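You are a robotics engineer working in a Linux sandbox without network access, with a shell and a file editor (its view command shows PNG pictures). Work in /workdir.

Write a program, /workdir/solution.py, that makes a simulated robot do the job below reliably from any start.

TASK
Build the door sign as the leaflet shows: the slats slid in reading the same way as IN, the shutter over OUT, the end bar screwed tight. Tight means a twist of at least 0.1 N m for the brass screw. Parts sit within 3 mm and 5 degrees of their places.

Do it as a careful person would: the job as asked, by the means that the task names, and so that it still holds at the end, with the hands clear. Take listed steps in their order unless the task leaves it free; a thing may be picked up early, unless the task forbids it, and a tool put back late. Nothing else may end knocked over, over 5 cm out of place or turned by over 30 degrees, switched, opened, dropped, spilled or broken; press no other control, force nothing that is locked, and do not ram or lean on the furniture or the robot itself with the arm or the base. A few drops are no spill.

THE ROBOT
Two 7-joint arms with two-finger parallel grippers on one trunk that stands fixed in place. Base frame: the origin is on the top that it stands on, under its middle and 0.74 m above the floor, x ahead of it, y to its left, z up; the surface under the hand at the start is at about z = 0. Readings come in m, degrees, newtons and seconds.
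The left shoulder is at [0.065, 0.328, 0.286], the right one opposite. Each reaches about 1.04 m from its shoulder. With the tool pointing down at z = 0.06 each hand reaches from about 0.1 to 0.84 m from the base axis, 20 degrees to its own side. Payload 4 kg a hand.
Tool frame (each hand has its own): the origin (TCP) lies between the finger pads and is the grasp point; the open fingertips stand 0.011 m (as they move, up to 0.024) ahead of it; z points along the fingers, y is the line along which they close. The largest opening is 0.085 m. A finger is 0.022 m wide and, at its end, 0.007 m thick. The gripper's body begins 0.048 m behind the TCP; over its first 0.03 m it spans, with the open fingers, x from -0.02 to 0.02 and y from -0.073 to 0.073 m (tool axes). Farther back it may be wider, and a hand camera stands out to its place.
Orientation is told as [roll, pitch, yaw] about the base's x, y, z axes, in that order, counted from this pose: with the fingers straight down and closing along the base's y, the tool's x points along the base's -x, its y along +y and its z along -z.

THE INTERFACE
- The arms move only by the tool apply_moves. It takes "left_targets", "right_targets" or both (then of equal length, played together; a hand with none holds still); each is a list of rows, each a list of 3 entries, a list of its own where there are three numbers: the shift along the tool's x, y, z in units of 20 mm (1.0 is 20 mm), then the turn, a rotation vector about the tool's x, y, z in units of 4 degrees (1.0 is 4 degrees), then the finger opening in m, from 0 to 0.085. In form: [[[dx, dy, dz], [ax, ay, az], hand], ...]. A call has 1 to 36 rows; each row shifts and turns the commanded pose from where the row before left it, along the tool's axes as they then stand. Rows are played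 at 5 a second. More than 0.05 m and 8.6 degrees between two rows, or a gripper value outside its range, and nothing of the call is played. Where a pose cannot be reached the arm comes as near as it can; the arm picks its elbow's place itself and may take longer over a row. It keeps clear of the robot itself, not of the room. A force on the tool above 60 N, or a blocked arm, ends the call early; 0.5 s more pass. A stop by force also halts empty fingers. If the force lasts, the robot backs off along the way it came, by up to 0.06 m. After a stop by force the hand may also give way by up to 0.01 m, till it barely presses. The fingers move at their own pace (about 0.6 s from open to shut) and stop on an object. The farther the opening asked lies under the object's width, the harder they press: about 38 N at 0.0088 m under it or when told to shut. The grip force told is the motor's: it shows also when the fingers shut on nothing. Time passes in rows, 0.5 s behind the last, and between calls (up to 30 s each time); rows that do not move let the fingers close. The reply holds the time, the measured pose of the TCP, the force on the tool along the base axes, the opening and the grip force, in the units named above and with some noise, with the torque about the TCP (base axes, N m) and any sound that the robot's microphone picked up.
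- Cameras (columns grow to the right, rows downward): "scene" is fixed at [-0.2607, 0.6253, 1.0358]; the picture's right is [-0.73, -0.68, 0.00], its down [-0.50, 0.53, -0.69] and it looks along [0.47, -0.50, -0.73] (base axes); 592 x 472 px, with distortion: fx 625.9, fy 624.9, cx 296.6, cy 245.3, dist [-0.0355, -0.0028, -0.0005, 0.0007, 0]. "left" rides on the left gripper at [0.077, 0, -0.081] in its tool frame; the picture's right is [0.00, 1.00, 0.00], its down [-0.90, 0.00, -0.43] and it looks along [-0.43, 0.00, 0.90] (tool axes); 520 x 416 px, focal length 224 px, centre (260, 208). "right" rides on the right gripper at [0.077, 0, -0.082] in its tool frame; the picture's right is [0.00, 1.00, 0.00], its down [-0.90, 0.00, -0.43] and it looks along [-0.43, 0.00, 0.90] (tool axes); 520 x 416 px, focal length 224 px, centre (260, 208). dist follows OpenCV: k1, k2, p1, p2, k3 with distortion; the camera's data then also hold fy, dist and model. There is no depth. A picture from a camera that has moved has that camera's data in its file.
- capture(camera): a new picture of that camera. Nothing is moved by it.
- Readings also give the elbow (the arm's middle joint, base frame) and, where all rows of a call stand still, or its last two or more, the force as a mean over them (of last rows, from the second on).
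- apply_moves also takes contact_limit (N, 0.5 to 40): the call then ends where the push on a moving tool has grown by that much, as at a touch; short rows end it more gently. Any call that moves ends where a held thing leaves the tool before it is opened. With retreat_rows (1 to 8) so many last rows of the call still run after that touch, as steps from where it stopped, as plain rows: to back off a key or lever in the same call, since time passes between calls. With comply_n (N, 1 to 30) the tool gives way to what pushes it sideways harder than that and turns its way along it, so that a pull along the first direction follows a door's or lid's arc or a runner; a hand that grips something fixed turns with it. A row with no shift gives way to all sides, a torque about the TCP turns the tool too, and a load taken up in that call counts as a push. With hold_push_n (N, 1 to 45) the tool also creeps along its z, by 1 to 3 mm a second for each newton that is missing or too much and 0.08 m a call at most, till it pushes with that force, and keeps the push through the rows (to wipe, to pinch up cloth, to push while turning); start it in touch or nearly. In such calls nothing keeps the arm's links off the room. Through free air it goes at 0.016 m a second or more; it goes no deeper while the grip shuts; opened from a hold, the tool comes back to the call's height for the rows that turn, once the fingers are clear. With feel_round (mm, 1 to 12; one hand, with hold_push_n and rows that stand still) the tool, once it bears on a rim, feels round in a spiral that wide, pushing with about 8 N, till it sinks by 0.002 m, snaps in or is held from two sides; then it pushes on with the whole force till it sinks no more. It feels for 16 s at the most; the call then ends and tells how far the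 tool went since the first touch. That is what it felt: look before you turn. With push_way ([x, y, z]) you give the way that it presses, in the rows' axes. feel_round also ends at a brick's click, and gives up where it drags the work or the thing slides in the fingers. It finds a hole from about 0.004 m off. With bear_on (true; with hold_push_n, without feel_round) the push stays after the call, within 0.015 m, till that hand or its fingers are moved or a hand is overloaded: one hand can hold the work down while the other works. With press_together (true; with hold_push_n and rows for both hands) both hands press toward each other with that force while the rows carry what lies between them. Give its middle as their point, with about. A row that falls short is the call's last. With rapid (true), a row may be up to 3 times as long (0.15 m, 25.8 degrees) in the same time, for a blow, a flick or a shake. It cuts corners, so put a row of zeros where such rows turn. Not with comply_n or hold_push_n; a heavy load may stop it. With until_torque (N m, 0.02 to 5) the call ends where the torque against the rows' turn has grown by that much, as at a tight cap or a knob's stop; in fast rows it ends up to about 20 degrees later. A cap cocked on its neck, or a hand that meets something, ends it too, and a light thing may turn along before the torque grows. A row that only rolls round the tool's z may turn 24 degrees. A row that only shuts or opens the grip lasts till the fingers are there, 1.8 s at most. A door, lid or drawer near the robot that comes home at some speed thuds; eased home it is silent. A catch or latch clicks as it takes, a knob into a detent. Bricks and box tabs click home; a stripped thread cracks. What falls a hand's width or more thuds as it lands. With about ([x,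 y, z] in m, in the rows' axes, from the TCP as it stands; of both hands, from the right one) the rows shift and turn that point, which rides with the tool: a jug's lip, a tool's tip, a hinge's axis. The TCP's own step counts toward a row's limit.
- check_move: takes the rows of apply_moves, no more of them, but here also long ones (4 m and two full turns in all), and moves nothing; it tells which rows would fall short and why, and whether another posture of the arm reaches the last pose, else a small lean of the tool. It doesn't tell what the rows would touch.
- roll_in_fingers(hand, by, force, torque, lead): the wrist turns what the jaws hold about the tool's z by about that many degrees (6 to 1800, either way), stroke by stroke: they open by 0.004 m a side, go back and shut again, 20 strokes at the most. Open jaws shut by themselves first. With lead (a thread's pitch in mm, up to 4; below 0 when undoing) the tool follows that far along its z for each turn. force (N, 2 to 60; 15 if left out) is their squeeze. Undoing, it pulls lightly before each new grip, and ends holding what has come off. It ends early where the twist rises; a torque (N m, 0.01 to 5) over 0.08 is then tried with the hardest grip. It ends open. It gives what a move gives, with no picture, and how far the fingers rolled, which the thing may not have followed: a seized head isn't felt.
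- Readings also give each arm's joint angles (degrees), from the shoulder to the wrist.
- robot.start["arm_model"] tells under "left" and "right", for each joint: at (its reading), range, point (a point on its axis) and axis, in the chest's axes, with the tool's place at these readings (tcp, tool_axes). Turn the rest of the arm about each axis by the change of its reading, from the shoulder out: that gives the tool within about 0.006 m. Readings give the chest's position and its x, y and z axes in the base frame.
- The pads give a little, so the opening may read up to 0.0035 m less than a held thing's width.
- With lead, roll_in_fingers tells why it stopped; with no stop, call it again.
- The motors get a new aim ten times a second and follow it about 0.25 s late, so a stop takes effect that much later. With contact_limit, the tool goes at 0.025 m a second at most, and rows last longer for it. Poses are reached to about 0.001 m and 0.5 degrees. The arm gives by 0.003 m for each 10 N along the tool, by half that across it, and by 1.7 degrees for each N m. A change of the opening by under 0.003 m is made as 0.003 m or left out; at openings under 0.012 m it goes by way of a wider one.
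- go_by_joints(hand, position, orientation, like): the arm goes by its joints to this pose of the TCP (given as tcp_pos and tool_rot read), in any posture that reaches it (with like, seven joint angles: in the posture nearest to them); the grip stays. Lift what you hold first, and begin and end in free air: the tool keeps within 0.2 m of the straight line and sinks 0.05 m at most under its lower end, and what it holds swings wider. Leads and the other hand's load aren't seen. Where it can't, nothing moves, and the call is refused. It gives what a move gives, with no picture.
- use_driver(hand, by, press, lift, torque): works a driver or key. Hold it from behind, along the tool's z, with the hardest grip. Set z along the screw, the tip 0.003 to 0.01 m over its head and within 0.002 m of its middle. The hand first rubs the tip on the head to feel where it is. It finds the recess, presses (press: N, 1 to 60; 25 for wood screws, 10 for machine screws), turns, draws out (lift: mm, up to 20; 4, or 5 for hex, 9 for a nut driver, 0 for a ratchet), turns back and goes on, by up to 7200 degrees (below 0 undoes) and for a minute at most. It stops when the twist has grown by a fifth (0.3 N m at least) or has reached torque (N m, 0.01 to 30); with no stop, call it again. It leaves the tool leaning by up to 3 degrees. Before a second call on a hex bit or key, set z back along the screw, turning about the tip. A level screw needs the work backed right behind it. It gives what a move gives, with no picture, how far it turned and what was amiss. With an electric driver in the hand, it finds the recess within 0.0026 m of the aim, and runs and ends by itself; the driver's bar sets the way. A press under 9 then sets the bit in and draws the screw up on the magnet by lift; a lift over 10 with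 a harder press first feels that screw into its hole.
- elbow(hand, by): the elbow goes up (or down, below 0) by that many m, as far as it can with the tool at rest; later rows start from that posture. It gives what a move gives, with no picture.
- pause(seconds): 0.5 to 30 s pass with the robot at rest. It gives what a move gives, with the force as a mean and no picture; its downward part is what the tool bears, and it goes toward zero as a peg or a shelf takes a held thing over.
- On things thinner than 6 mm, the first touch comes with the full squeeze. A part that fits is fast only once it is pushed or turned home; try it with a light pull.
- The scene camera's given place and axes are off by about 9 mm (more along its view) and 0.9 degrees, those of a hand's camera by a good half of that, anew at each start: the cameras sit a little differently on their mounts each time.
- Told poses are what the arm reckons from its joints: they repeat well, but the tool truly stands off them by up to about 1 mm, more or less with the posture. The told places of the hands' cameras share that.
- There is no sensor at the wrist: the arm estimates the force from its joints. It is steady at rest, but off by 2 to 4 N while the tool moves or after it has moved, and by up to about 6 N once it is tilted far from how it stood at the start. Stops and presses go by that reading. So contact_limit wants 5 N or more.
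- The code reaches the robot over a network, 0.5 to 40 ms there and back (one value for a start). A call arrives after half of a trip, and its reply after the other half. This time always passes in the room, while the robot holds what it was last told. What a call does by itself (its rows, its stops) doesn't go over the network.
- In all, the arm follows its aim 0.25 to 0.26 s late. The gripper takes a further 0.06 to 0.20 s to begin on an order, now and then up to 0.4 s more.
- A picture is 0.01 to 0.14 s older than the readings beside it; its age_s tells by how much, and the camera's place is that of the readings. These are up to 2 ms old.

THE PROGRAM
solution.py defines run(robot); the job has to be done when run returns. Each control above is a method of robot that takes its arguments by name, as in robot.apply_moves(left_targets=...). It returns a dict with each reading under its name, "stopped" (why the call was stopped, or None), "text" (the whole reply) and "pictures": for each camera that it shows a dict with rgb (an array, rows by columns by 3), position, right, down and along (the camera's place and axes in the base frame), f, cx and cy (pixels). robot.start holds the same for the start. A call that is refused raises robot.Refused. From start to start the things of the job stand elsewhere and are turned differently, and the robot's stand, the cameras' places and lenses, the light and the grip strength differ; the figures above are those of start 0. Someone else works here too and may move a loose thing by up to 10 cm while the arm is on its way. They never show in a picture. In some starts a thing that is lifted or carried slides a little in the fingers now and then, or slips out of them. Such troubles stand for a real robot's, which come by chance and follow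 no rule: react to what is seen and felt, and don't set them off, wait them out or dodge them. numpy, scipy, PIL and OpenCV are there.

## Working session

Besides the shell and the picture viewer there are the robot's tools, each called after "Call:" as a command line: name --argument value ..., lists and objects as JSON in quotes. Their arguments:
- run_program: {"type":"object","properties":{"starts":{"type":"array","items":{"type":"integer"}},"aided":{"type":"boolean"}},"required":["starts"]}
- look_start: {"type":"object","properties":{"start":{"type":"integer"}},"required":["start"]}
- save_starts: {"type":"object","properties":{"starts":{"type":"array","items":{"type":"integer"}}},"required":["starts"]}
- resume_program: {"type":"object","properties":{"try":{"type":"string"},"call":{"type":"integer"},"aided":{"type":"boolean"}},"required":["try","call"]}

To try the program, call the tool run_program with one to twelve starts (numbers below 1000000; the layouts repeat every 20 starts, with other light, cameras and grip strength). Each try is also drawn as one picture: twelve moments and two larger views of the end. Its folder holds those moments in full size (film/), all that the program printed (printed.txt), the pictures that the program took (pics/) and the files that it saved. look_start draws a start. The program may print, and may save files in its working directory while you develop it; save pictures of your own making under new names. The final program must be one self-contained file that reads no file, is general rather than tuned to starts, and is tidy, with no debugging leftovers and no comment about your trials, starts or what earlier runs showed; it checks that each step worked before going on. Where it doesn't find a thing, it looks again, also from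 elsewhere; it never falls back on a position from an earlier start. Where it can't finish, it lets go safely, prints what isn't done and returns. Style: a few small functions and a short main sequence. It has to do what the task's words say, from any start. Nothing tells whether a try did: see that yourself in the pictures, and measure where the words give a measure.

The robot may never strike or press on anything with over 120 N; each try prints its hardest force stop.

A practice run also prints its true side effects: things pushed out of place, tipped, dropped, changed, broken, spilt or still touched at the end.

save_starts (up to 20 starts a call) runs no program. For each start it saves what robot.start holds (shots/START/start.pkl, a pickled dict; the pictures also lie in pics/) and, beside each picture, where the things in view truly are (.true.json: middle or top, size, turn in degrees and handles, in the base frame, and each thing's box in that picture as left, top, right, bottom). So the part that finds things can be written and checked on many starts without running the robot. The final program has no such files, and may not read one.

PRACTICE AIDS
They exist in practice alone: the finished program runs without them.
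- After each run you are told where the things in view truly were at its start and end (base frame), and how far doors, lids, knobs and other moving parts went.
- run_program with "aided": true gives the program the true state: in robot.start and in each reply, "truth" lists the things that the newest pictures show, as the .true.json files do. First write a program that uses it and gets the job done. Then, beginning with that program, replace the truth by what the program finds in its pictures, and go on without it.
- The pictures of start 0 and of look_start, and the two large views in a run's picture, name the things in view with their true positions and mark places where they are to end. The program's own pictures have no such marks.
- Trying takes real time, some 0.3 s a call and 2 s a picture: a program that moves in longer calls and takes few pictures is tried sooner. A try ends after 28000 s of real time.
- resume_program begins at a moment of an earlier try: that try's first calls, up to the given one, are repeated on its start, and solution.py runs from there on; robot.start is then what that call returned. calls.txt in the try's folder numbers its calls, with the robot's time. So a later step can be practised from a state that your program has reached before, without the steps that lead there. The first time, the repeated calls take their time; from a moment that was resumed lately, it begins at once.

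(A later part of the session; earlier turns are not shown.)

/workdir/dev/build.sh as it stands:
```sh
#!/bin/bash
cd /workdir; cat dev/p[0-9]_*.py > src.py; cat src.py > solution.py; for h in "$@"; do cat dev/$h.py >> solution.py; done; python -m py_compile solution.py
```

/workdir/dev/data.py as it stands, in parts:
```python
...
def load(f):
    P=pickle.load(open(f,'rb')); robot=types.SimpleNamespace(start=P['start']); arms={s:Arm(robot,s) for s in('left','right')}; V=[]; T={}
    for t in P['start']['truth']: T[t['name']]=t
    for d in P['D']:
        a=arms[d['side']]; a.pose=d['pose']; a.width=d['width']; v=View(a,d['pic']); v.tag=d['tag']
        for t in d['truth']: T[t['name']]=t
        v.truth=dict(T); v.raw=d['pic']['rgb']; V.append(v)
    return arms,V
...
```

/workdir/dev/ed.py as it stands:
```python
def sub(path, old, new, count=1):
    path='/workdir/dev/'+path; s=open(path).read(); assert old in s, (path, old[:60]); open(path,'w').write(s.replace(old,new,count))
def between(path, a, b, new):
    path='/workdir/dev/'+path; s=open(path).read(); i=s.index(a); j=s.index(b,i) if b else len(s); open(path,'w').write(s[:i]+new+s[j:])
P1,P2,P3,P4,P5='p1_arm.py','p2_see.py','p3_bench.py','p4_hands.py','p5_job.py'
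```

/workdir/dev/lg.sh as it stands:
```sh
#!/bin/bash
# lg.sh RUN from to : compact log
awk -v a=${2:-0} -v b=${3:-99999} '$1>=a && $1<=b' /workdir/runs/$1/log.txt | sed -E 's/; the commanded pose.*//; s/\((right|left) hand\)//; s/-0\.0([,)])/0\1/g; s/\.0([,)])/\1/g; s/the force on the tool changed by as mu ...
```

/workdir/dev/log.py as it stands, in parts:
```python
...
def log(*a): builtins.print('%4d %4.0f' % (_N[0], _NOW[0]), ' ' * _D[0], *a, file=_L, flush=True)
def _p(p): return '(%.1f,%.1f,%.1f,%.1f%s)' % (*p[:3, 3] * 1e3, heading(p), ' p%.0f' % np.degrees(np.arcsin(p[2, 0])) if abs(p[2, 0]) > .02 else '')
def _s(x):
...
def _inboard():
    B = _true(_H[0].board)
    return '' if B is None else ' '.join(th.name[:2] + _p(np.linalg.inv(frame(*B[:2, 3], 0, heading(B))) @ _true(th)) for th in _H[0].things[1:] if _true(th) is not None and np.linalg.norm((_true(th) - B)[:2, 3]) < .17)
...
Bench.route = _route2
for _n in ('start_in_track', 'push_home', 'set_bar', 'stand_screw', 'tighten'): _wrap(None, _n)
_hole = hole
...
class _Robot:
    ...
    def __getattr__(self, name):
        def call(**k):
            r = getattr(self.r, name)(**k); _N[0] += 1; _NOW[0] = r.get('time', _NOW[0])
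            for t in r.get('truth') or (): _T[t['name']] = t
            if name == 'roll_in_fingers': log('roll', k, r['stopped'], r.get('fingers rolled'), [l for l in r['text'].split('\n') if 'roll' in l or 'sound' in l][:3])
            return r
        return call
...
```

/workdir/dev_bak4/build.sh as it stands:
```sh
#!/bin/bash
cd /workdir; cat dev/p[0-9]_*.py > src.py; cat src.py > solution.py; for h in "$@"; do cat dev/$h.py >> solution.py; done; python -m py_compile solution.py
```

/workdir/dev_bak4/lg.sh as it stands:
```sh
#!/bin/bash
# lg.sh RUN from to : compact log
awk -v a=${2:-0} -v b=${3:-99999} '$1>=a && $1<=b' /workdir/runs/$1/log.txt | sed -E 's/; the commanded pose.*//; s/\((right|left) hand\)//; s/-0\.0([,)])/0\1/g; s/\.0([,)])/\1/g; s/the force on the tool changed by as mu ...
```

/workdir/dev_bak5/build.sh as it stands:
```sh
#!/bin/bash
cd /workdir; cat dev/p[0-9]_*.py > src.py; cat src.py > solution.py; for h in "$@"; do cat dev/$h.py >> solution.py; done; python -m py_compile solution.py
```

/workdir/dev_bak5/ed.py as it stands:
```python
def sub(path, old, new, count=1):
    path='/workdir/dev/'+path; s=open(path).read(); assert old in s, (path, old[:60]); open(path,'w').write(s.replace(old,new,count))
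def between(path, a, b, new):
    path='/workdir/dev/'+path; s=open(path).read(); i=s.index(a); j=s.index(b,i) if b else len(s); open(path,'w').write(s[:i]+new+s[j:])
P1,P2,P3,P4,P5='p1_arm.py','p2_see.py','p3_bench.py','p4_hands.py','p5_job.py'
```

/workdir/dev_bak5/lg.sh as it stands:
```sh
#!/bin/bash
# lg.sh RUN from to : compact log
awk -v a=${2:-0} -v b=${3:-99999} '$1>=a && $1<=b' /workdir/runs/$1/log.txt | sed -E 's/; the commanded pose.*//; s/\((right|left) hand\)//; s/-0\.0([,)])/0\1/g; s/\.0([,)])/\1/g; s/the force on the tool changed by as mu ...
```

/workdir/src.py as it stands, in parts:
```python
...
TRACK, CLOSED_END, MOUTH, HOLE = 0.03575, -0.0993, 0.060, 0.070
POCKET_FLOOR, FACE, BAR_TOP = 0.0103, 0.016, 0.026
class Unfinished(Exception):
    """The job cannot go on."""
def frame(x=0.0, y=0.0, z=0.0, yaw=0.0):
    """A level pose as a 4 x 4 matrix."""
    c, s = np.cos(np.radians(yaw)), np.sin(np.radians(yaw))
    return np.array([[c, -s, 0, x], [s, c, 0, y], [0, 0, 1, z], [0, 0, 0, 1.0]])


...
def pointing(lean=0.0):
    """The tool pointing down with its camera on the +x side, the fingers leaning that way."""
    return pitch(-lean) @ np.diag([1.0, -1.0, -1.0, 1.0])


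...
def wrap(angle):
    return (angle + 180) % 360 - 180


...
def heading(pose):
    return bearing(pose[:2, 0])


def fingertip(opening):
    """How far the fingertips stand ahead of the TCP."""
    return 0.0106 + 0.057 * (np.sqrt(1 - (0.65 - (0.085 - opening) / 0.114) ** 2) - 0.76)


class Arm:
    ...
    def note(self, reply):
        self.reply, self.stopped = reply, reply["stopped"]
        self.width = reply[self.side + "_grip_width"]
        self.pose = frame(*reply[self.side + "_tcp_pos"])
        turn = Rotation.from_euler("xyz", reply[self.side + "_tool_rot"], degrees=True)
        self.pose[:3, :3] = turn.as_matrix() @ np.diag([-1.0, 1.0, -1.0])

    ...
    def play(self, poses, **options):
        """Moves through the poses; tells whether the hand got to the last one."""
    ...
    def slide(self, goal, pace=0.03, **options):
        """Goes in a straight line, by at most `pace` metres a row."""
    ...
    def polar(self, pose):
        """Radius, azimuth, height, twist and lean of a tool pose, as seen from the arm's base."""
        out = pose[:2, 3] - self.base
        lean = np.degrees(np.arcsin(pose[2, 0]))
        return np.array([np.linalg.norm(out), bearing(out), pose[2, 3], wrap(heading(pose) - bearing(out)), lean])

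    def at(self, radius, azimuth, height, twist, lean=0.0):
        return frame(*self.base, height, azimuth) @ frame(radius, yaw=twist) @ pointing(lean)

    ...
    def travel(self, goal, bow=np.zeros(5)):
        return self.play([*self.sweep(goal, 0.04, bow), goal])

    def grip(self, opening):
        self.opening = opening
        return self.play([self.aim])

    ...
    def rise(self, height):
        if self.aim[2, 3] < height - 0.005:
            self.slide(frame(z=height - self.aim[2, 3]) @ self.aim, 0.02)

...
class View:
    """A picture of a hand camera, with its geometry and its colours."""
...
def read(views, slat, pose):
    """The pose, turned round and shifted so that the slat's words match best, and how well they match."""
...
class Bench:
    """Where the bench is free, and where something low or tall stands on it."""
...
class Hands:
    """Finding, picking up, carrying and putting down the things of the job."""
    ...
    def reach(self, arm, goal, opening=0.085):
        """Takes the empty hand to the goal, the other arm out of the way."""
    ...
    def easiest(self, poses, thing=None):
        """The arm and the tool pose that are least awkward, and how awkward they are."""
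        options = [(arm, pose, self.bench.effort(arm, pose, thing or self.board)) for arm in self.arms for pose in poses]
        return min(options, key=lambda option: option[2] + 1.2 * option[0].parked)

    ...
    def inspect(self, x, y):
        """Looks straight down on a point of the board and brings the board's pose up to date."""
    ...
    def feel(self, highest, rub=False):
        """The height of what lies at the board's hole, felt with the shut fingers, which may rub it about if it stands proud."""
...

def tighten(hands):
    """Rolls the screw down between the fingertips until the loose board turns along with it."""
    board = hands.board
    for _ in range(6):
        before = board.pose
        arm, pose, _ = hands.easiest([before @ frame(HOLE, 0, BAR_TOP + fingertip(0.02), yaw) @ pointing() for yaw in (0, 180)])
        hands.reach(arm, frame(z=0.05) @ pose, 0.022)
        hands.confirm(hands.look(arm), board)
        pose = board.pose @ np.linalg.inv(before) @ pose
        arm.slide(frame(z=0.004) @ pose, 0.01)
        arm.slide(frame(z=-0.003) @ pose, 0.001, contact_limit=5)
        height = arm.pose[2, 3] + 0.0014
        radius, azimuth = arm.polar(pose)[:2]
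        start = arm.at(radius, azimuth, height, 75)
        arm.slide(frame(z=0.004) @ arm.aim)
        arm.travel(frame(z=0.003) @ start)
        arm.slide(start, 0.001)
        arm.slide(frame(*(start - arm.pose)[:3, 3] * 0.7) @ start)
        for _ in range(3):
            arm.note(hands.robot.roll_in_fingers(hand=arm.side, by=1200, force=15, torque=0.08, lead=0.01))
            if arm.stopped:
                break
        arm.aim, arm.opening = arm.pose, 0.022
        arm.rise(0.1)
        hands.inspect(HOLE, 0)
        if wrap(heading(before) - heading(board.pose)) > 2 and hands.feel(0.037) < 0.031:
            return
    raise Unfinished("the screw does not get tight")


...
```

View /tmp/o.png

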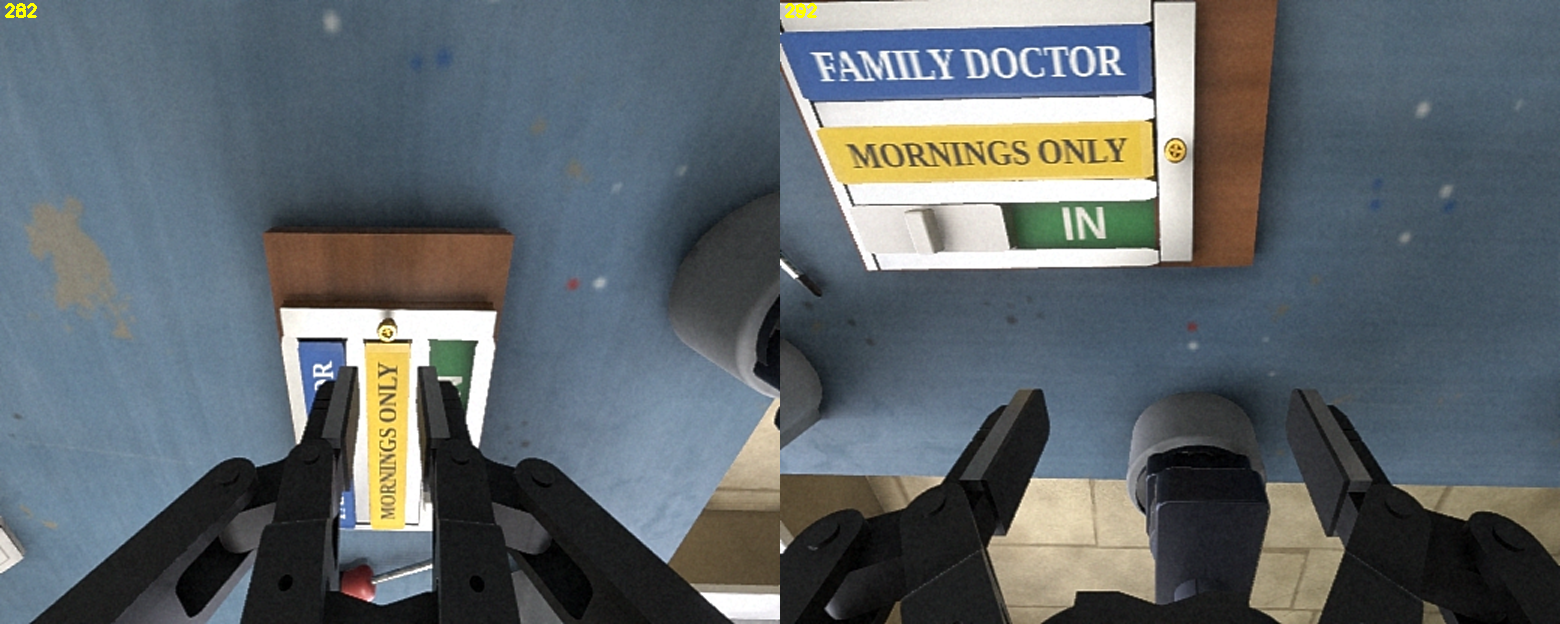

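```bash
cd /workdir; cat > dev/resume.py <<'EOF'


import json as _json, glob as _glob, types as _types
def _restore(robot):
    """Rebuilds the program's state from an earlier logged try."""
    cfg = _json.load(open('/workdir/dev/resume.json'))
    runs = cfg['runs']
    start = int(runs[0].split('start')[1].split('_')[0])
    first = pickle.load(open('/workdir/shots/%d/start.pkl' % (start % 20), 'rb'))
    real = robot.start
    robot.start = {**first, **{k: v for k, v in real.items() if k != 'pictures'}}
    hands = Hands(robot)
    d = '/workdir/runs/' + runs[0]
    V = pickle.load(open(d + '/views.pkl', 'rb'))
    files = [f for f in sorted(_glob.glob(d + '/pics/*.png'), key=lambda f: int(f.split('/')[-1].split('_')[0])) if not f.split('/')[-1].startswith('000_')][-len(V):]
    past = [v for v in V if v['n'] <= cfg['call']]
    for arm in hands.arms:
        mine = [v for v in past if v['side'] == arm.side]
        arm.mount, arm.lever = mine[-1]['mount'], mine[-1]['lever']
        arm.opening = 0.0 if arm.width < 0.002 else arm.width
        arm.parked = arm.polar(arm.pose)[0] < 0.19
    views = []
    k = next(i for i, v in enumerate(V) if v['poses']['screw'] is not None)
    for v, f in zip(V[:k], files):
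        j = _json.load(open(f[:-4] + '.json')); j = j.get('camera', j) if isinstance(j.get('camera'), dict) else j
        j['rgb'] = cv2.imread(f)[..., ::-1].copy()
        views.append(View(_types.SimpleNamespace(pose=v['pose'], width=v['width'], mount=V[k]['mount'] * 0, lever=v['lever']), j))
    for t in hands.things: t.pose = V[k]['poses'][t.name]
    hands.bench = Bench(views, hands.things, hands.arms)
    for t in hands.things:
        t.pose = past[-1]['poses'][t.name]
        t.fitted = t.pose is None or t.name in cfg.get('fitted', ())
        if t.fitted: t.pose = None
    hands.arms = [arm for arm in hands.arms if arm.polar(hands.board.pose)[0] < 0.85]
    _N[0] = cfg['call']
    return hands
def _show(arm, tag=''):
    r = arm.reply
    log(tag, _p(arm.pose), 'tip %.2f' % ((arm.pose[2, 3] - fingertip(arm.width)) * 1e3), 'err', _s((arm.pose - arm.aim)[:3, 3] * 1e3), 'F', r[arm.side + '_ft_force'], 'M', r[arm.side + '_moment'], 'w%.1f' % (arm.width * 1e3), r[arm.side + '_gripper_force'], 'q7', r[arm.side + '_joint angles'][6], (r['stopped'] or '')[:60])
def run(robot):
    for t in robot.start.get('truth') or (): _T[t['name']] = t
    hands = _restore(_Robot(robot))
    try: trial(hands)
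    except Exception: log(traceback.format_exc())
    log('END', _inboard())
EOF
cat > dev/x1.py <<'EOF'


def trial(hands):
    board = hands.board
    hands.inspect(HOLE, 0)
    arm, pose, _ = hands.easiest([board.pose @ frame(HOLE + 0.006, 0, BAR_TOP + fingertip(0.02), yaw) @ pointing() for yaw in (0, 180)])
    hands.reach(arm, frame(z=0.03) @ pose, 0.02)
    arm.slide(frame(z=0.004) @ pose, 0.01); _show(arm, 'above')
    arm.slide(frame(z=-0.003) @ pose, 0.001, contact_limit=5); _show(arm, 'touch')
    top = arm.pose[2, 3]
    arm.play([arm.aim] * 3); _show(arm, 'rest')
    radius, azimuth = arm.polar(board.pose @ frame(HOLE))[:2]
    start = arm.at(radius, azimuth, top + 0.0023, 75)
    arm.slide(frame(z=0.004) @ arm.aim)
    arm.travel(frame(z=0.003) @ start); _show(arm, 'over')
    arm.slide(start, 0.001); _show(arm, 'start')
    arm.slide(frame(*(start - arm.pose)[:3, 3] * 0.7) @ start); _show(arm, 'corrected')
    for _ in range(14):
        arm.note(hands.robot.roll_in_fingers(hand=arm.side, by=300, force=15, torque=0.08, lead=0.01)); _show(arm, 'rolled')
        if _ == 0: log(arm.reply['text'][:1500])
        if arm.stopped:
            break
    arm.aim, arm.opening = arm.pose, 0.022
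    arm.rise(0.1)
    hands.inspect(HOLE, 0)
EOF
echo '{"runs":["025_start0"],"call":279,"fitted":["screw"]}' > dev/resume.json; dev/build.sh log resume x1
```

```text
(no output)
```

Call:
resume_program --try "025_start0" --call 279 --aided true

```text
start 0: the program ran to its end; ended at 729 s after 21 calls; force stops 0; side effects: none; picture: runs/026_start0/film.png
truly, at the start (base frame, m): door sign board middle [0.21, 0.083, 0.012], turned -88.0 degrees; name slat middle [0.468, 0.16, 0.006], turned -90.0 degrees; hours slat middle [0.373, 0.062, 0.006], turned 118.0 degrees; shutter middle [0.34, -0.152, 0.011], turned 117.0 degrees; end bar middle [0.478, -0.025, 0.008], turned 7.0 degrees; brass screw middle [0.382, 0.208, 0.004], turned 147.0 degrees; screw holder middle [0.418, -0.135, 0.009], turned -90.0 degrees; leaflet middle [0.632, 0.07, 0.133], turned -90.0 degrees; cross screwdriver middle [0.218, 0.29, 0.015], turned -156.0 degrees; letter c middle [0.441, 0.401, 0.008], turned -104.0 degrees; mug middle [0.65, -0.31, 0.048], turned 130.0 degrees; letter e middle [0.433, 0.48, 0.008], turned -84.0 degrees; letter i middle [0.441, 0.56, 0.008], turned -110.0 degrees
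truly, at the end (base frame, m): door sign board middle [0.21, 0.093, 0.012], turned -89.0 degrees; name slat middle [0.245, 0.113, 0.022], turned -88.0 degrees; hours slat middle [0.21, 0.113, 0.021], turned -89.0 degrees; shutter middle [0.173, 0.152, 0.027], turned 91.0 degrees; end bar middle [0.212, 0.023, 0.018], turned -89.0 degrees; brass screw middle [0.212, 0.023, 0.017], turned 149.0 degrees; cross screwdriver middle [0.218, 0.29, 0.015], turned -156.0 degrees; screw holder middle [0.418, -0.135, 0.009], turned -90.0 degrees
```

```bash
cd /workdir; cut -c1-900 runs/026_start0/log.txt | grep -v " roll {"
```

```text
 282  524   follow  [v282] -> True s0.85 (207.4,91.0,0.0,-88.7) true(-0.0,1.6,12.0,-0.3) tilt0
 282  524  inspect  0.07 0 -> v282 na(-20.4,36.4,22.0,-0.0) ho(-20.0,0.3,22.0,-0.0) sh(-60.6,-35.9,27.0,180.0) en(70.0,0.8,18.0,90.0) sc(70.0,0.8,22.0,16.0)
 284  528  above (208.0,14.8,54.4,-88.6) tip 30.29 err [-1.182, -0.182, 0.302] F [-0.1, 0.1, -0.3] M [-0.09, -0.09, 0.06] w19.7 0.1 q7 41.0 
 285  530  ! l wanted (209.2,15.0,47.1,-88.7) at (208.7,14.3,49.7,-88.6) w19.7 stopped in row 8 (left hand): the force on the tool changed by as much as was asked; the commanded pose now lies on the row's line, as far along as the tool got 
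 285  530  touch (208.7,14.3,49.7,-88.6) tip 25.59 err [0.0, 0.0, 0.0] F [1.7, -1.2, 1.0] M [0.21, 0.3, 0.1] w19.7 0.1 q7 41.3 stopped in row 8 (left hand): the force on the tool changed 
 286  532  rest (208.7,14.2,49.7,-88.6) tip 25.59 err [0.0, -0.1, 0.0] F [1.8, -1.1, 0.7] M [0.17, 0.29, 0.1] w19.7 0.1 q7 41.3 
 288  536  over (208.7,21.5,55.3,10.7) tip 31.19 err [-0.341, 0.52, 0.3] F [1.3, -1.0, 1.3] M [0.11, 0.02, 0.02] w19.7 0.1 q7 -31.0 
 289  538  start (208.7,21.1,52.2,10.6) tip 28.09 err [-0.341, 0.12, 0.2] F [2.6, -1.0, 1.9] M [0.02, 0.27, 0.04] w19.7 0.0 q7 -29.4 
 290  538  corrected (208.7,21.1,52.3,10.6) tip 28.19 err [-0.58, 0.203, 0.44] F [2.5, -0.6, 1.9] M [-0.03, 0.25, 0.04] w19.7 0.1 q7 -29.4 
 291  550  rolled (209.8,21.1,51.9,70.7) tip 27.69 err [0.52, 0.203, 0.04] F [0.3, 0.7, 2.5] M [-0.18, -0.16, -0.04] w16.5 0.0 q7 164.7 
 291  550  time: 549.9
left_tcp_pos: [0.2098, 0.0211, 0.0519]
left_tool_rot: [-0.1, 0.0, -109.3]
left_ft_force: [0.3, 0.7, 2.5]
left_mean force: [0.58, 0.38, 3.06]
left_moment: [-0.18, -0.16, -0.04]
left_grip_width: 0.0165
left_gripper_force: 0.0
left_joint angles: [23.9, 48.2, -60.3, 123.7, 61.6, 47.3, 164.7]
left_elbow: [0.347, 0.2121, 0.5699]
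right_tcp_pos: [0.0596, -0.5042, 0.2197]
right_tool_rot: [0.1, 0.2, 0.0]
right_ft_force: [1.3, 0.1, 0.0]
right_mean force: [1.21, 0.09, -0.06]
right_moment: [-0.05, 0.37, -0.06]
right_grip_width: 0.0853
right_gripper_force: 0.0
right_joint angles: [-4.7, -33.5, 51.3, 135.9, 27.5, 69.2, -139.7]
right_elbow: [-0.168, -0.3191, 0.6398]
chest position: [-0.0002, -0.0001, 0.2858]
chest axes: [[1.0, 0.0, 0.0], [0.0, 1.0, 0.0], [0.0, 0.0, 1.0]]
fingers rolled: 300.0
strokes: 2
 292  580  rolled (210.4,21.6,52.0,130.5) tip 27.82 err [1.12, 0.703, 0.14] F [1.2, 0.6, 2.1] M [-0.05, -0.19, 0.0] w17.7 0.7 q7 110.8 
 293  610  rolled (210.5,22.5,51.5,-169.2) tip 27.30 err [1.22, 1.603, -0.36] F [2.9, 1.2, 1.4] M [-0.21, 0.27, -0.03] w17.1 0.1 q7 61.6 
 294  640  rolled (211.6,23.1,51.2,114.8) tip 27.00 err [2.32, 2.203, -0.66] F [1.4, 1.2, 0.9] M [-0.11, 0.02, 0.01] w16.8 0.1 q7 122.3 
 295  670  rolled (211.8,23.1,51.0,174.6) tip 26.79 err [2.52, 2.203, -0.86] F [2.3, -0.8, 1.9] M [-0.1, 0.03, 0.0] w16.5 0.1 q7 72.6 
 296  703  rolled (211.7,23.4,51.0,-125.6) tip 26.80 err [2.42, 2.503, -0.86] F [-0.6, -0.1, 1.8] M [-0.01, -0.17, 0.19] w17.1 0.0 q7 28.3 
 297  720  rolled (211.5,23.1,51.1,121.4) tip 26.90 err [2.22, 2.203, -0.76] F [0.7, -1.4, 1.8] M [0.2, -0.02, -0.01] w17.1 0.1 q7 115.9 the twist at the wrist rose to the torque asked for
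 300  729   follow  [v300] -> True s0.81 (208.8,92.8,0.0,-88.3) true(-0.1,1.2,12.0,-0.7) tilt0
 300  729  inspect  0.07 0 -> v300 na(-19.4,35.3,22.0,1.0) ho(-20.0,0.3,21.0,-0.0) sh(-59.6,-36.0,27.0,180.0) en(70.0,0.8,18.0,90.0) sc(70.0,0.8,17.0,-122.0)
 300  729  END na(-19.4,35.3,22.0,1.0) ho(-20.0,0.3,21.0,-0.0) sh(-59.6,-36.0,27.0,180.0) en(70.0,0.8,18.0,90.0) sc(70.0,0.8,17.0,-122.0)
```

```bash
cd /workdir/dev
python3 - <<'EOF'
from ed import *
between(P5,'def tighten(hands):','def run(robot):','''def straddle(hands):
    """Sets the open fingers on the bar on both sides of the screw's head, clear of the slat's end; returns the arm."""
    for _ in range(3):
        arm, pose, _ = hands.easiest([hands.board.pose @ frame(HOLE + 0.005, 0, BAR_TOP + fingertip(0.02), yaw) @ pointing() for yaw in (0, 180)])
        hands.reach(arm, frame(z=0.03) @ pose, 0.02)
        if arm.slide(frame(z=0.004) @ pose, 0.005, contact_limit=8):
            arm.slide(frame(z=-0.003) @ pose, 0.001, contact_limit=5)
        if abs(arm.pose[2, 3] - pose[2, 3]) < 0.0015:
            return arm
        hands.inspect(HOLE, 0)
    raise Unfinished("the fingers do not get to the screw's head")


def roll_down(hands, clearance):
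    """Rolls the screw between the fingertips, which pass just above the slats, until it resists."""
    arm = straddle(hands)
    start = arm.at(*arm.polar(hands.board.pose @ frame(HOLE))[:2], arm.pose[2, 3] + clearance, 90)
    arm.slide(frame(z=0.004) @ arm.aim)
    arm.travel(frame(z=0.002) @ start)
    for _ in range(20):
        arm.travel(start)
        arm.note(hands.robot.roll_in_fingers(hand=arm.side, by=180, force=15, torque=0.08))
        arm.aim = arm.pose
        if arm.reply["fingers rolled"] < 20:
            break
    hands.inspect(HOLE, 0)


def twist(hands):
    """Turns the head with the hardest grip; tells whether it took the loose board along, which needs well over 0.1 N m."""
    arm, before = straddle(hands), hands.board.pose
    arm.slide(frame(z=0.0005) @ arm.aim)
    arm.grip(0.0)
    held = arm.width > 0.008
    arm.play([before @ frame(HOLE, yaw=-turn) @ frame(-HOLE) @ np.linalg.inv(before) @ arm.aim for turn in (*range(1, 11), 10)])
    arm.grip(0.02)
    hands.inspect(HOLE, 0)
    return held and wrap(heading(before) - heading(hands.board.pose)) > 2.5


def tighten(hands):
    for clearance in (0.0018, 0.0015, 0.0012, 0.0015, 0.0012):
        roll_down(hands, clearance)
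        if any(twist(hands) for _ in range(3)) and hands.feel(0.037) < 0.031:
            return
    raise Unfinished("the screw does not get tight")


''')
s=open('log.py').read()
s=s.replace("'stand_screw', 'tighten')","'stand_screw', 'tighten', 'roll_down', 'twist')")
s=s.replace("log('roll', k, r['stopped'], r.get('fingers rolled'), [l for l in r['text'].split('\\n') if 'roll' in l or 'sound' in l][:3])","log('roll', r.get('fingers rolled'), 'xyz', r[k['hand'] + '_tcp_pos'], 'q7', r[k['hand'] + '_joint angles'][6], r['stopped'] or '', *[l for l in r['text'].split('\\n') if 'sound' in l][:3])")
open('log.py','w').write(s)
open('x1.py','w').write('''

_play3 = Arm.play
def _play4(arm, poses, **k):
    r = _play3(arm, poses, **k)
    if arm.pose[2, 3] < .0515 and arm.width < .019 or arm.stopped: _show(arm)
    return r
Arm.play = _play4
def trial(hands):
    hands.inspect(HOLE, 0)
    tighten(hands)
''')
EOF
cd ..; dev/build.sh log resume x1
```

```text
(no output)
```

Call:
resume_program --try "025_start0" --call 279 --aided true

```text
start 0: the program ran to its end; ended at 1123 s after 227 calls; force stops 0; side effects: none; picture: runs/027_start0/film.png
truly, at the start (base frame, m): door sign board middle [0.21, 0.083, 0.012], turned -88.0 degrees; name slat middle [0.468, 0.16, 0.006], turned -90.0 degrees; hours slat middle [0.373, 0.062, 0.006], turned 118.0 degrees; shutter middle [0.34, -0.152, 0.011], turned 117.0 degrees; end bar middle [0.478, -0.025, 0.008], turned 7.0 degrees; brass screw middle [0.382, 0.208, 0.004], turned 147.0 degrees; screw holder middle [0.418, -0.135, 0.009], turned -90.0 degrees; leaflet middle [0.632, 0.07, 0.133], turned -90.0 degrees; cross screwdriver middle [0.218, 0.29, 0.015], turned -156.0 degrees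; letter c middle [0.441, 0.401, 0.008], turned -104.0 degrees; mug middle [0.65, -0.31, 0.048], turned 130.0 degrees; letter e middle [0.433, 0.48, 0.008], turned -84.0 degrees; letter i middle [0.441, 0.56, 0.008], turned -110.0 degrees
truly, at the end (base frame, m): door sign board middle [0.206, 0.093, 0.012], turned -93.0 degrees; name slat middle [0.243, 0.111, 0.022], turned -93.0 degrees; hours slat middle [0.207, 0.111, 0.022], turned -93.0 degrees; shutter middle [0.173, 0.154, 0.027], turned 87.0 degrees; end bar middle [0.202, 0.022, 0.018], turned -93.0 degrees; brass screw middle [0.203, 0.023, 0.017], turned 112.0 degrees; cross screwdriver middle [0.218, 0.29, 0.015], turned -156.0 degrees; screw holder middle [0.418, -0.135, 0.009], turned -90.0 degrees
```

```bash
cd /workdir; W=220 dev/lg.sh $(ls runs | tail -1)
```

```text
282 524 follow [v282] OK s0.92 (207.8,91.1,0,-88.6) true(0.1,1.2,12,-0.4) tilt0
282 524 inspect 0.07 0 -> v282 na(-20.4,36.4,22,0) ho(-20,0.3,22,0) sh(-60.6,-35.9,27,180) en(70,0.8,18,90) sc(70,0.8,22,16)
282 524 tighten 
282 524 roll_down 0.0018
285 531 ! l wanted (209.6,16.1,47.1,-88.6) at (209.5,15.5,49.6,-88.8) w20.3 stopped in row 9 : TOUCH
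285 531 (209.5,15.5,49.6,-88.8) tip 25.51 err [0, 0, 0.0] F [-0.4, 1.1, 3.1] M [-0.17, -0.23, -0.05] w20.3 0.1 q7 41.7 stopped in row 9 : the force on the tool changed 
289 546 roll 180.0 xyz [0.2104, 0.0224, 0.0522] q7 66.0 
291 561 roll 180.0 xyz [0.2082, 0.0215, 0.0519] q7 54.5 
293 576 roll 180.0 xyz [0.2092, 0.0211, 0.0519] q7 51.1 
295 591 roll 180.0 xyz [0.21, 0.0214, 0.0522] q7 50.8 
297 606 roll 180.0 xyz [0.2085, 0.0217, 0.0526] q7 50.3 
299 621 roll 180.0 xyz [0.2101, 0.0216, 0.0531] q7 50.1 
301 638 roll 180.0 xyz [0.2071, 0.0221, 0.0514] q7 49.8 
303 653 roll 180.0 xyz [0.2084, 0.0231, 0.052] q7 49.1 
305 668 roll 180.0 xyz [0.2103, 0.0218, 0.0524] q7 49.7 
307 683 roll 180.0 xyz [0.2099, 0.0226, 0.0525] q7 49.9 
309 690 roll 0.0 xyz [0.2087, 0.0212, 0.0538] q7 -74.3 the grip shut on nothing
312 693 follow [v312] OK s0.90 (209,92.7,0,-88.8) true(-0.3,1,12,-0.2) tilt0
312 693 inspect 0.07 0 -> v312 na(-19.4,36.3,22,0) ho(-17,0.3,22,0) sh(-58.6,-35,27,180) en(71,0.8,18,90) sc(70,0.8,17,14)
312 693 twist 
315 701 ! l wanted (210.7,17.7,47.1,-88.8) at (210.5,17.4,49.9,-88.9) w19.7 stopped in row 8 : TOUCH
315 701 (210.5,17.4,49.9,-88.9) tip 25.79 err [0, 0, 0.0] F [1.4, -1.4, 1.4] M [0.16, 0.07, 0.12] w19.7 0.4 q7 9.6 stopped in row 8 : the force on the tool changed 
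317 703 (210.6,17.1,50.1,-88.9) tip 25.82 err [0.1, -0.3, -0.3] F [0.4, -1.8, 2.3] M [0.24, -0.08, 0.06] w10.4 37.7 q7 9.6 
318 705 (209.7,17.2,50.1,-98.9) tip 25.82 err [0.115, -0.291, -0.3] F [0.6, 0.8, 2.8] M [-0.15, 0.08, 0.11] w10.4 38.5 q7 16.1 
322 711 follow [v322] OK s0.98 (208.8,92.5,0,-88.9) true(-0.5,1.2,12,-0.1) tilt0
322 711 inspect 0.07 0 -> v322 na(-19.4,36.3,22,0) ho(-17,0.3,22,0) sh(-59.6,-35,27,180) en(71,-0.2,18,90) sc(70,-0.2,17,4)
322 711 twist NO 
322 711 twist 
325 719 ! l wanted (210.3,17.5,47.1,-88.9) at (210.2,18.4,49.9,-88.6) w20.0 stopped in row 6 : TOUCH
325 719 (210.2,18.4,49.9,-88.6) tip 25.80 err [0, 0, 0.0] F [0.1, 1.2, 2.6] M [-0.19, -0.11, 0.14] w20.0 0.1 q7 6.0 stopped in row 6 : the force on the tool changed 
327 721 (210.5,18.2,50.1,-89.1) tip 25.82 err [0.3, -0.2, -0.3] F [1.1, -0.1, 2.9] M [-0.11, -0.12, 0.03] w10.4 37.7 q7 6.3 
328 724 (209.7,18.3,50.1,-98.5) tip 25.82 err [0.214, -0.158, -0.3] F [0.8, 0.8, 3.0] M [-0.12, 0.02, -0.05] w10.4 37.6 q7 12.6 
332 729 follow [v332] OK s0.91 (208.7,92.6,0,-88.8) true(-0.4,1.3,12,-0.2) tilt0
332 729 inspect 0.07 0 -> v332 na(-19.4,36.3,22,0) ho(-18,-0.7,22,0) sh(-59.6,-35,27,180) en(71,-0.2,18,90) sc(70,-0.2,17,-6)
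332 729 twist NO 
332 729 twist 
335 737 ! l wanted (210.2,17.6,47.1,-88.8) at (209.7,17,49.9,-89.1) w20.3 stopped in row 8 : TOUCH
335 737 (209.7,17,49.9,-89.1) tip 25.81 err [0, 0, 0.0] F [-0.4, 0.2, 2.9] M [-0.08, -0.15, 0.07] w20.3 0.0 q7 3.2 stopped in row 8 : the force on the tool changed 
337 739 (210.8,16.7,50.2,-89) tip 25.92 err [1.1, -0.3, -0.2] F [2.3, -0.3, 2.7] M [0.03, 0.07, 0.01] w10.4 37.7 q7 3.2 
338 742 (209.2,16.6,50.3,-99.1) tip 26.02 err [0.461, -0.562, -0.1] F [-0.5, -0.7, 3.3] M [0.03, -0.15, 0.08] w10.4 38.4 q7 10.0 
342 748 follow [v342] OK s0.94 (208.6,92.4,0,-89) true(-0.5,1.4,12,0) tilt0
342 748 inspect 0.07 0 -> v342 na(-19.4,35.3,22,0) ho(-18,-0.7,22,0) sh(-59.6,-36,27,180) en(71,-1.2,18,90) sc(70,-0.2,17,-16)
342 748 twist NO 
342 748 roll_down 0.0015
345 755 ! l wanted (209.9,17.5,47.1,-89) at (210.4,17.2,50,-89.1) w19.7 stopped in row 7 : TOUCH
345 755 (210.4,17.2,50,-89.1) tip 25.89 err [0, 0, 0.0] F [0.5, 1.3, 2.8] M [-0.21, -0.01, 0.12] w19.7 0.1 q7 0.8 stopped in row 7 : the force on the tool changed 
349 777 roll 41.0 xyz [0.2096, 0.0229, 0.0537] q7 -63.7 the grip shut on nothing
351 796 roll 44.0 xyz [0.2101, 0.0219, 0.0507] q7 -42.4 the twist at the wrist rose to the torque asked for
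353 810 roll 2.0 xyz [0.2101, 0.0224, 0.0509] q7 -71.4 the twist at the wrist rose to the torque asked for
356 812 follow [v356] OK s0.86 (208.1,92.1,0,-88.9) true(0.2,1.9,12,-0.1) tilt0
356 812 inspect 0.07 0 -> v356 na(-20.4,35.4,22,0) ho(-21,-0.6,21,0) sh(-59.6,-36,27,180) en(70,-1.2,18,90) sc(70,-0.2,17,-134)
356 812 twist 
359 820 ! l wanted (209.5,17.2,47.1,-88.9) at (209.1,17.3,49.8,-88.9) w20.0 stopped in row 9 : TOUCH
359 820 (209.1,17.3,49.8,-88.9) tip 25.70 err [0, 0, 0.0] F [-1.2, 0, 2.3] M [-0.06, -0.2, 0.11] w20.0 0.1 q7 8.1 stopped in row 9 : the force on the tool changed 
361 822 (209.5,17.3,50.1,-88.9) tip 25.82 err [0.4, 0, -0.2] F [1.3, -0.1, 2.8] M [-0.02, -0.11, 0.02] w10.7 37.5 q7 8.1 
362 825 (208.6,17.4,50.1,-98.8) tip 25.82 err [0.338, -0.033, -0.2] F [3.2, -0.2, 1.5] M [-0.09, 0.39, 0.07] w10.7 37.4 q7 14.7 
366 831 follow [v366] OK s0.95 (208.3,92,0,-89.1) true(0,0.7,12,0.1) tilt0
366 831 inspect 0.07 0 -> v366 na(-20.4,36.4,22,0) ho(-21,0.4,22,0) sh(-59.6,-35,27,179) en(70,-0.2,18,89) sc(70,-0.2,17,-138)
366 831 twist NO 
366 831 twist 
369 839 ! l wanted (209.4,17,47.1,-89.1) at (209.5,17.3,50,-89.1) w19.7 stopped in row 8 : TOUCH
369 839 (209.5,17.3,50,-89.1) tip 25.89 err [0, 0, 0.0] F [1.7, 0.3, 1.9] M [-0.01, 0.14, 0.02] w19.7 0.0 q7 4.7 stopped in row 8 : the force on the tool changed 
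371 840 (209.5,17.3,50.2,-89) tip 25.92 err [0, 0, -0.3] F [1.9, -0.5, 0.1] M [0.09, 0.1, -0.02] w10.7 37.4 q7 4.7 
372 843 (208.5,17.2,50,-98.8) tip 25.72 err [-0.177, -0.148, -0.5] F [0.9, 1.2, 1.5] M [-0.3, 0.13, 0.05] w10.7 37.6 q7 11.2 
376 849 follow [v376] OK s0.96 (207.6,92,0,-89.3) true(0,1.4,12,-0.7) tilt0
376 849 inspect 0.07 0 -> v376 na(-21,36,22,1) ho(-20,0,22,1) sh(-59,-36,27,180) en(70,1,18,90) sc(70,1,17,-141)
376 849 twist NO 
376 849 twist 
379 857 ! l wanted (208.5,17,47.1,-89.3) at (208.1,16.9,50,-89.1) w19.7 stopped in row 8 : TOUCH
379 857 (208.1,16.9,50,-89.1) tip 25.89 err [0, 0, 0.0] F [1.8, 1.1, 2.6] M [-0.12, 0.14, 0.05] w19.7 0.1 q7 1.9 stopped in row 8 : the force on the tool changed 
381 859 (208.5,16.9,50.3,-89) tip 26.02 err [0.4, 0, -0.2] F [2.7, 1.7, 3.9] M [-0.27, 0.03, 0.01] w10.7 38.0 q7 1.9 
382 862 (207.3,16.6,50.5,-99.4) tip 26.22 err [0.079, -0.444, 0.0] F [1.3, 1.9, 1.4] M [-0.22, 0.13, 0.09] w10.7 37.9 q7 8.7 
386 868 follow [v386] OK s0.69 (207.1,92.4,0,-89.4) true(0.4,0.9,12,-0.6) tilt0
386 868 inspect 0.07 0 -> v386 na(-20,36,22,0) ho(-20,0,22,0) sh(-60,-35,27,180) en(70,1,18,90) sc(70,1,17,-143)
386 868 twist NO 
386 868 roll_down 0.0012
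389 875 ! l wanted (207.9,17.4,47.1,-89.4) at (207.5,17.3,50.2,-89.5) w20.0 stopped in row 8 : TOUCH
389 875 (207.5,17.3,50.2,-89.5) tip 26.10 err [0, 0, 0.0] F [0.2, -0.3, 2.1] M [-0.04, 0, 0.05] w20.0 0.0 q7 -0.2 stopped in row 8 : the force on the tool changed 
393 894 roll 1.0 xyz [0.2081, 0.0214, 0.0543] q7 -74.5 the grip shut on nothing
396 897 follow [v396] OK s0.90 (207.1,92.1,0,-89.6) true(0.1,0.9,12,-0.4) tilt0
396 897 inspect 0.07 0 -> v396 na(-20,36,22,0) ho(-20,0,22,0) sh(-59,-35,27,180) en(70,0,18,90) sc(70,1,17,-143)
396 897 twist 
399 905 ! l wanted (207.7,17.1,47.1,-89.6) at (208.2,16.6,49.9,-89.5) w20.3 stopped in row 8 : TOUCH
399 905 (208.2,16.6,49.9,-89.5) tip 25.81 err [0, 0, 0.0] F [-0.6, 0.2, 3.4] M [-0.02, -0.22, 0.12] w20.3 0.3 q7 6.7 stopped in row 8 : the force on the tool changed 
401 907 (208.1,16.4,50.2,-89.5) tip 25.92 err [-0.1, -0.2, -0.2] F [-0.4, -0.7, 2.9] M [0.02, -0.36, 0.17] w10.7 38.0 q7 6.5 
402 910 (207.3,16.4,50.3,-99.3) tip 26.02 err [0.066, -0.189, -0.1] F [-0.2, -0.7, 2.8] M [0.05, -0.12, 0.05] w10.7 36.8 q7 13.4 
406 915 follow [v406] OK s0.95 (207.3,91.8,0,-89.8) true(-0.2,1.7,12,-0.2) tilt0
406 915 inspect 0.07 0 -> v406 na(-20,36,22,0) ho(-20,-1,22,0) sh(-60,-36,27,180) en(70,0,18,90) sc(70,0,17,-145)
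406 915 twist NO 
406 915 twist 
409 924 ! l wanted (207.6,16.8,47.1,-89.8) at (207.6,16.4,49.9,-89.7) w19.7 stopped in row 8 : TOUCH
409 924 (207.6,16.4,49.9,-89.7) tip 25.79 err [0, 0, 0.0] F [-0.3, 0.6, 2.7] M [-0.07, -0.09, 0.09] w19.7 0.0 q7 3.9 stopped in row 8 : the force on the tool changed 
411 925 (207.9,16.4,50.1,-89.7) tip 25.82 err [0.3, 0, -0.3] F [1.3, 1.7, 3.2] M [-0.17, -0.04, 0.03] w10.4 37.8 q7 4.0 
412 928 (206.9,16.6,50.2,-99.5) tip 25.92 err [0.242, 0.12, -0.2] F [0.4, -1, 1.9] M [0.11, 0.13, 0.1] w10.7 37.9 q7 10.5 
416 934 follow [v416] OK s0.93 (207.4,91.8,0,-89.8) true(-0.2,0.6,12,-0.2) tilt0
416 934 inspect 0.07 0 -> v416 na(-20,36,22,0) ho(-20,0,22,0) sh(-60,-35,27,180) en(70,0,18,90) sc(70,0,17,-147)
416 934 twist NO 
416 934 twist 
419 941 ! l wanted (207.6,16.8,47.1,-89.8) at (207.6,16.9,49.8,-89.8) w20.3 stopped in row 6 : TOUCH
419 941 (207.6,16.9,49.8,-89.8) tip 25.71 err [0, 0, 0.0] F [1.2, 0, 2.3] M [-0.03, 0.14, 0.2] w20.3 0.1 q7 1.1 stopped in row 6 : the force on the tool changed 
421 943 (207.3,16.9,50.2,-89.7) tip 25.92 err [-0.3, 0, -0.1] F [0.9, 0.6, 4.1] M [-0.09, 0.39, 0.12] w10.4 37.5 q7 1.2 
422 946 (206.2,16.7,50.2,-99.7) tip 25.92 err [-0.543, -0.268, -0.1] F [-1.2, 0.8, 2.6] M [-0.18, -0.15, 0.0] w10.7 37.7 q7 7.8 
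426 952 follow [v426] OK s0.92 (207.5,92,0,-90.4) true(-0.1,1.5,12,-0.6) tilt0
426 952 inspect 0.07 0 -> v426 na(-20.6,35.6,22,1) ho(-20,-0.3,22,1) sh(-59.4,-37,27,180) en(70,0.2,18,90) sc(70,0.2,17,-148)
426 952 twist NO 
426 952 roll_down 0.0015
429 960 ! l wanted (207,17,47.1,-90.4) at (206.5,16.9,49.9,-90.5) w20.0 stopped in row 8 : TOUCH
429 960 (206.5,16.9,49.9,-90.5) tip 25.80 err [0, 0, 0.0] F [1.4, -1.2, 3.0] M [0.02, 0.01, 0.08] w20.0 0.2 q7 -0.6 stopped in row 8 : the force on the tool changed 
433 983 roll 3.0 xyz [0.2067, 0.0226, 0.0535] q7 -70.4 it turns too hard, or the strokes slip, at about 0.02 N m
436 985 follow [v436] OK s0.89 (206.9,91.9,0,-90.3) true(-0.1,2.1,12,-0.7) tilt0
436 985 inspect 0.07 0 -> v436 na(-20.6,35.6,22,1) ho(-20,-0.3,22,1) sh(-59.4,-37,27,180) en(70,0.2,18,90) sc(70,0.2,17,-148)
436 985 twist 
439 993 ! l wanted (206.5,16.9,47.1,-90.3) at (206.7,16.5,49.7,-90.2) w19.7 stopped in row 9 : TOUCH
439 993 (206.7,16.5,49.7,-90.2) tip 25.59 err [0, 0, 0.0] F [0.2, -1.3, 1.3] M [0.31, -0.05, 0.06] w19.7 0.1 q7 6.2 stopped in row 9 : the force on the tool changed 
441 995 (206.7,16.7,49.9,-90.2) tip 25.62 err [0, 0.2, -0.3] F [-0.2, -1.4, 0.8] M [0.32, -0.11, 0.01] w10.4 37.6 q7 6.2 
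442 998 (205.8,16.7,50.1,-100.2) tip 25.82 err [0.043, 0.153, -0.1] F [1.1, -0.3, 1.5] M [-0.01, 0.12, 0.22] w10.7 38.0 q7 12.9 
446 1004 follow [v446] OK s0.99 (207.1,92,0,-90.6) true(0,0.9,12,-0.4) tilt0
446 1004 inspect 0.07 0 -> v446 na(-20.6,35.6,22,0) ho(-20,-0.3,22,0) sh(-59.4,-36,27,180) en(70,0.2,18,90) sc(70,0.2,17,-149)
446 1004 twist NO 
446 1004 twist 
449 1012 ! l wanted (206.3,17,47.1,-90.6) at (206.6,17.1,50,-90.5) w20.3 stopped in row 8 : TOUCH
449 1012 (206.6,17.1,50,-90.5) tip 25.91 err [0, 0, 0.0] F [-1.1, -0.4, 1.9] M [-0.01, -0.16, 0.14] w20.3 0.4 q7 3.1 stopped in row 8 : the force on the tool changed 
451 1014 (206.2,17.1,50.4,-90.5) tip 26.12 err [-0.4, 0, -0.1] F [-0.3, 0.3, 0.9] M [-0.17, -0.05, 0.16] w10.4 37.9 q7 3.0 
452 1017 (205.4,16.9,50.2,-100.4) tip 25.92 err [-0.345, -0.234, -0.3] F [1.1, 2.1, 3.0] M [-0.39, 0.13, 0.12] w10.7 38.2 q7 9.7 
456 1022 follow [v456] OK s0.97 (206.4,92,0,-90.8) true(0,1.6,12,-0.2) tilt0
456 1022 inspect 0.07 0 -> v456 na(-20.6,35.6,22,0) ho(-20,-0.3,22,0) sh(-59.4,-36,27,180) en(70,0.2,18,90) sc(70,0.2,17,-151)
456 1022 twist NO 
456 1022 twist 
459 1031 ! l wanted (205.3,17,47.1,-90.8) at (205.2,16.6,49.8,-90.9) w20.0 stopped in row 9 : TOUCH
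459 1031 (205.2,16.6,49.8,-90.9) tip 25.70 err [0, 0, 0.0] F [-0.2, 0.1, 1.7] M [-0.14, -0.07, 0.06] w20.0 0.0 q7 0.9 stopped in row 9 : the force on the tool changed 
461 1033 (205.1,16.7,50,-90.9) tip 25.72 err [-0.1, 0.1, -0.3] F [-1.6, -0.5, 1.1] M [-0.03, -0.15, -0.05] w10.4 38.0 q7 0.9 
462 1035 (204,16.5,50.4,-100.6) tip 26.12 err [-0.268, -0.213, 0.1] F [0.1, -1, 0.7] M [0.14, 0.04, 0.11] w10.7 37.7 q7 7.5 
466 1041 follow [v466] OK s0.98 (205.8,91.9,0,-91) true(-0.1,1.2,12,0) tilt0
466 1041 inspect 0.07 0 -> v466 na(-19.6,35.7,22,0) ho(-20,-0.3,22,0) sh(-59.4,-35,27,180) en(70,-0.8,18,89) sc(70,0.2,17,-152)
466 1041 twist NO 
466 1041 roll_down 0.0012
469 1049 ! l wanted (204.5,16.9,47.1,-91) at (204.5,17.1,49.9,-90.9) w20.0 stopped in row 8 : TOUCH
469 1049 (204.5,17.1,49.9,-90.9) tip 25.80 err [0, 0, 0.0] F [-0.2, 0.8, 3.2] M [-0.08, -0.14, 0.09] w20.0 0.1 q7 -1.2 stopped in row 8 : the force on the tool changed 
473 1065 roll 0.0 xyz [0.2046, 0.0219, 0.0509] q7 -78.0 the twist at the wrist rose to the torque asked for
476 1068 follow [v476] OK s0.90 (205.8,91.6,0,-91.1) true(-0.4,1.2,12,0.1) tilt0
476 1068 inspect 0.07 0 -> v476 na(-19.6,35.7,22,0) ho(-18,0.7,22,0) sh(-59.4,-35,27,180) en(70,-0.8,18,89) sc(70,0.2,17,-152)
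476 1068 twist 
479 1076 ! l wanted (204.4,16.6,47.1,-91.1) at (204.8,16.2,49.9,-90.8) w20.3 stopped in row 8 : TOUCH
479 1076 (204.8,16.2,49.9,-90.8) tip 25.81 err [0, 0, 0.0] F [-0.2, 0.4, 3.4] M [-0.11, -0.2, 0.1] w20.3 0.0 q7 6.7 stopped in row 8 : the force on the tool changed 
481 1078 (205.1,16.1,50.1,-90.7) tip 25.82 err [0.3, -0.1, -0.3] F [1.6, 0.5, 3.5] M [-0.14, -0.08, 0.19] w10.4 38.2 q7 6.7 
482 1081 (203.4,16.6,50.2,-100.6) tip 25.92 err [-0.45, 0.377, -0.2] F [-1, 0, 1.1] M [-0.06, -0.21, 0.32] w10.7 38.5 q7 13.3 
486 1087 follow [v486] OK s0.88 (205.4,92.1,0,-91.4) true(0,1.6,12,-0.6) tilt0
486 1087 inspect 0.07 0 -> v486 na(-20.2,35.3,22,0) ho(-18,-0.6,22,0) sh(-58.8,-36.1,27,180) en(70,0.4,18,90) sc(70,0.4,17,-152)
486 1087 twist NO 
486 1087 twist 
489 1095 ! l wanted (203.5,17.1,47.1,-91.4) at (203.5,17,49.9,-91.6) w20.0 stopped in row 7 : TOUCH
489 1095 (203.5,17,49.9,-91.6) tip 25.80 err [0, 0, 0.0] F [1.7, 2.1, 3.4] M [-0.43, 0.05, -0.01] w20.0 0.1 q7 3.2 stopped in row 7 : the force on the tool changed 
491 1096 (203.7,17,51.1,-91.5) tip 26.82 err [0.2, 0, 0.7] F [1.3, -1.7, 6.4] M [0.18, -0.14, 0.01] w10.4 37.1 q7 3.2 
492 1099 (202.2,17.4,50.9,-101.4) tip 26.62 err [-0.415, 0.294, 0.5] F [0.6, 0.4, 7.0] M [-0.02, 0.02, 0.11] w10.4 38.0 q7 10.0 
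496 1105 follow [v496] OK s0.96 (205.2,92.3,0,-91.9) true(0.2,0.8,12,-0.1) tilt0
496 1105 inspect 0.07 0 -> v496 na(-20.3,36.3,22,0) ho(-18,0.4,22,0) sh(-59.8,-35.1,27,180) en(70,0.4,18,90) sc(70,0.4,17,-154)
496 1105 twist NO 
496 1105 twist 
499 1113 ! l wanted (202.7,17.3,47.1,-91.9) at (202.4,17.2,49.9,-91.7) w20.0 stopped in row 8 : TOUCH
499 1113 (202.4,17.2,49.9,-91.7) tip 25.80 err [0, 0, 0.0] F [1.2, 0.4, 2.8] M [-0.06, 0.01, 0.08] w20.0 0.1 q7 1.1 stopped in row 8 : the force on the tool changed 
501 1115 (202.6,17.2,50.2,-91.6) tip 25.92 err [0.2, 0, -0.2] F [2.2, -0.4, 3.5] M [0.02, 0.11, 0.08] w10.4 38.1 q7 1.1 
502 1118 (200.7,17.5,50.1,-101.7) tip 25.82 err [-0.823, 0.139, -0.3] F [0.5, 1.1, 3.9] M [-0.1, 0.05, 0.14] w10.4 37.6 q7 7.7 
506 1123 follow [v506] OK s0.92 (204.8,92.6,0,-92.5) true(-0.4,1.2,12,-0.5) tilt0
506 1123 inspect 0.07 0 -> v506 na(-19.9,36,22,0) ho(-18,0.1,22,0) sh(-59.2,-36.1,27,180) en(71.1,-0.3,18,90) sc(70.1,0.7,17,-155)
506 1123 twist NO 
506 1123 Traceback (most recent call last):
506 1123 END na(-19.9,36,22,0) ho(-18,0.1,22,0) sh(-59.2,-36.1,27,180) en(71.1,-0.3,18,90) sc(70.1,0.7,17,-155)
```

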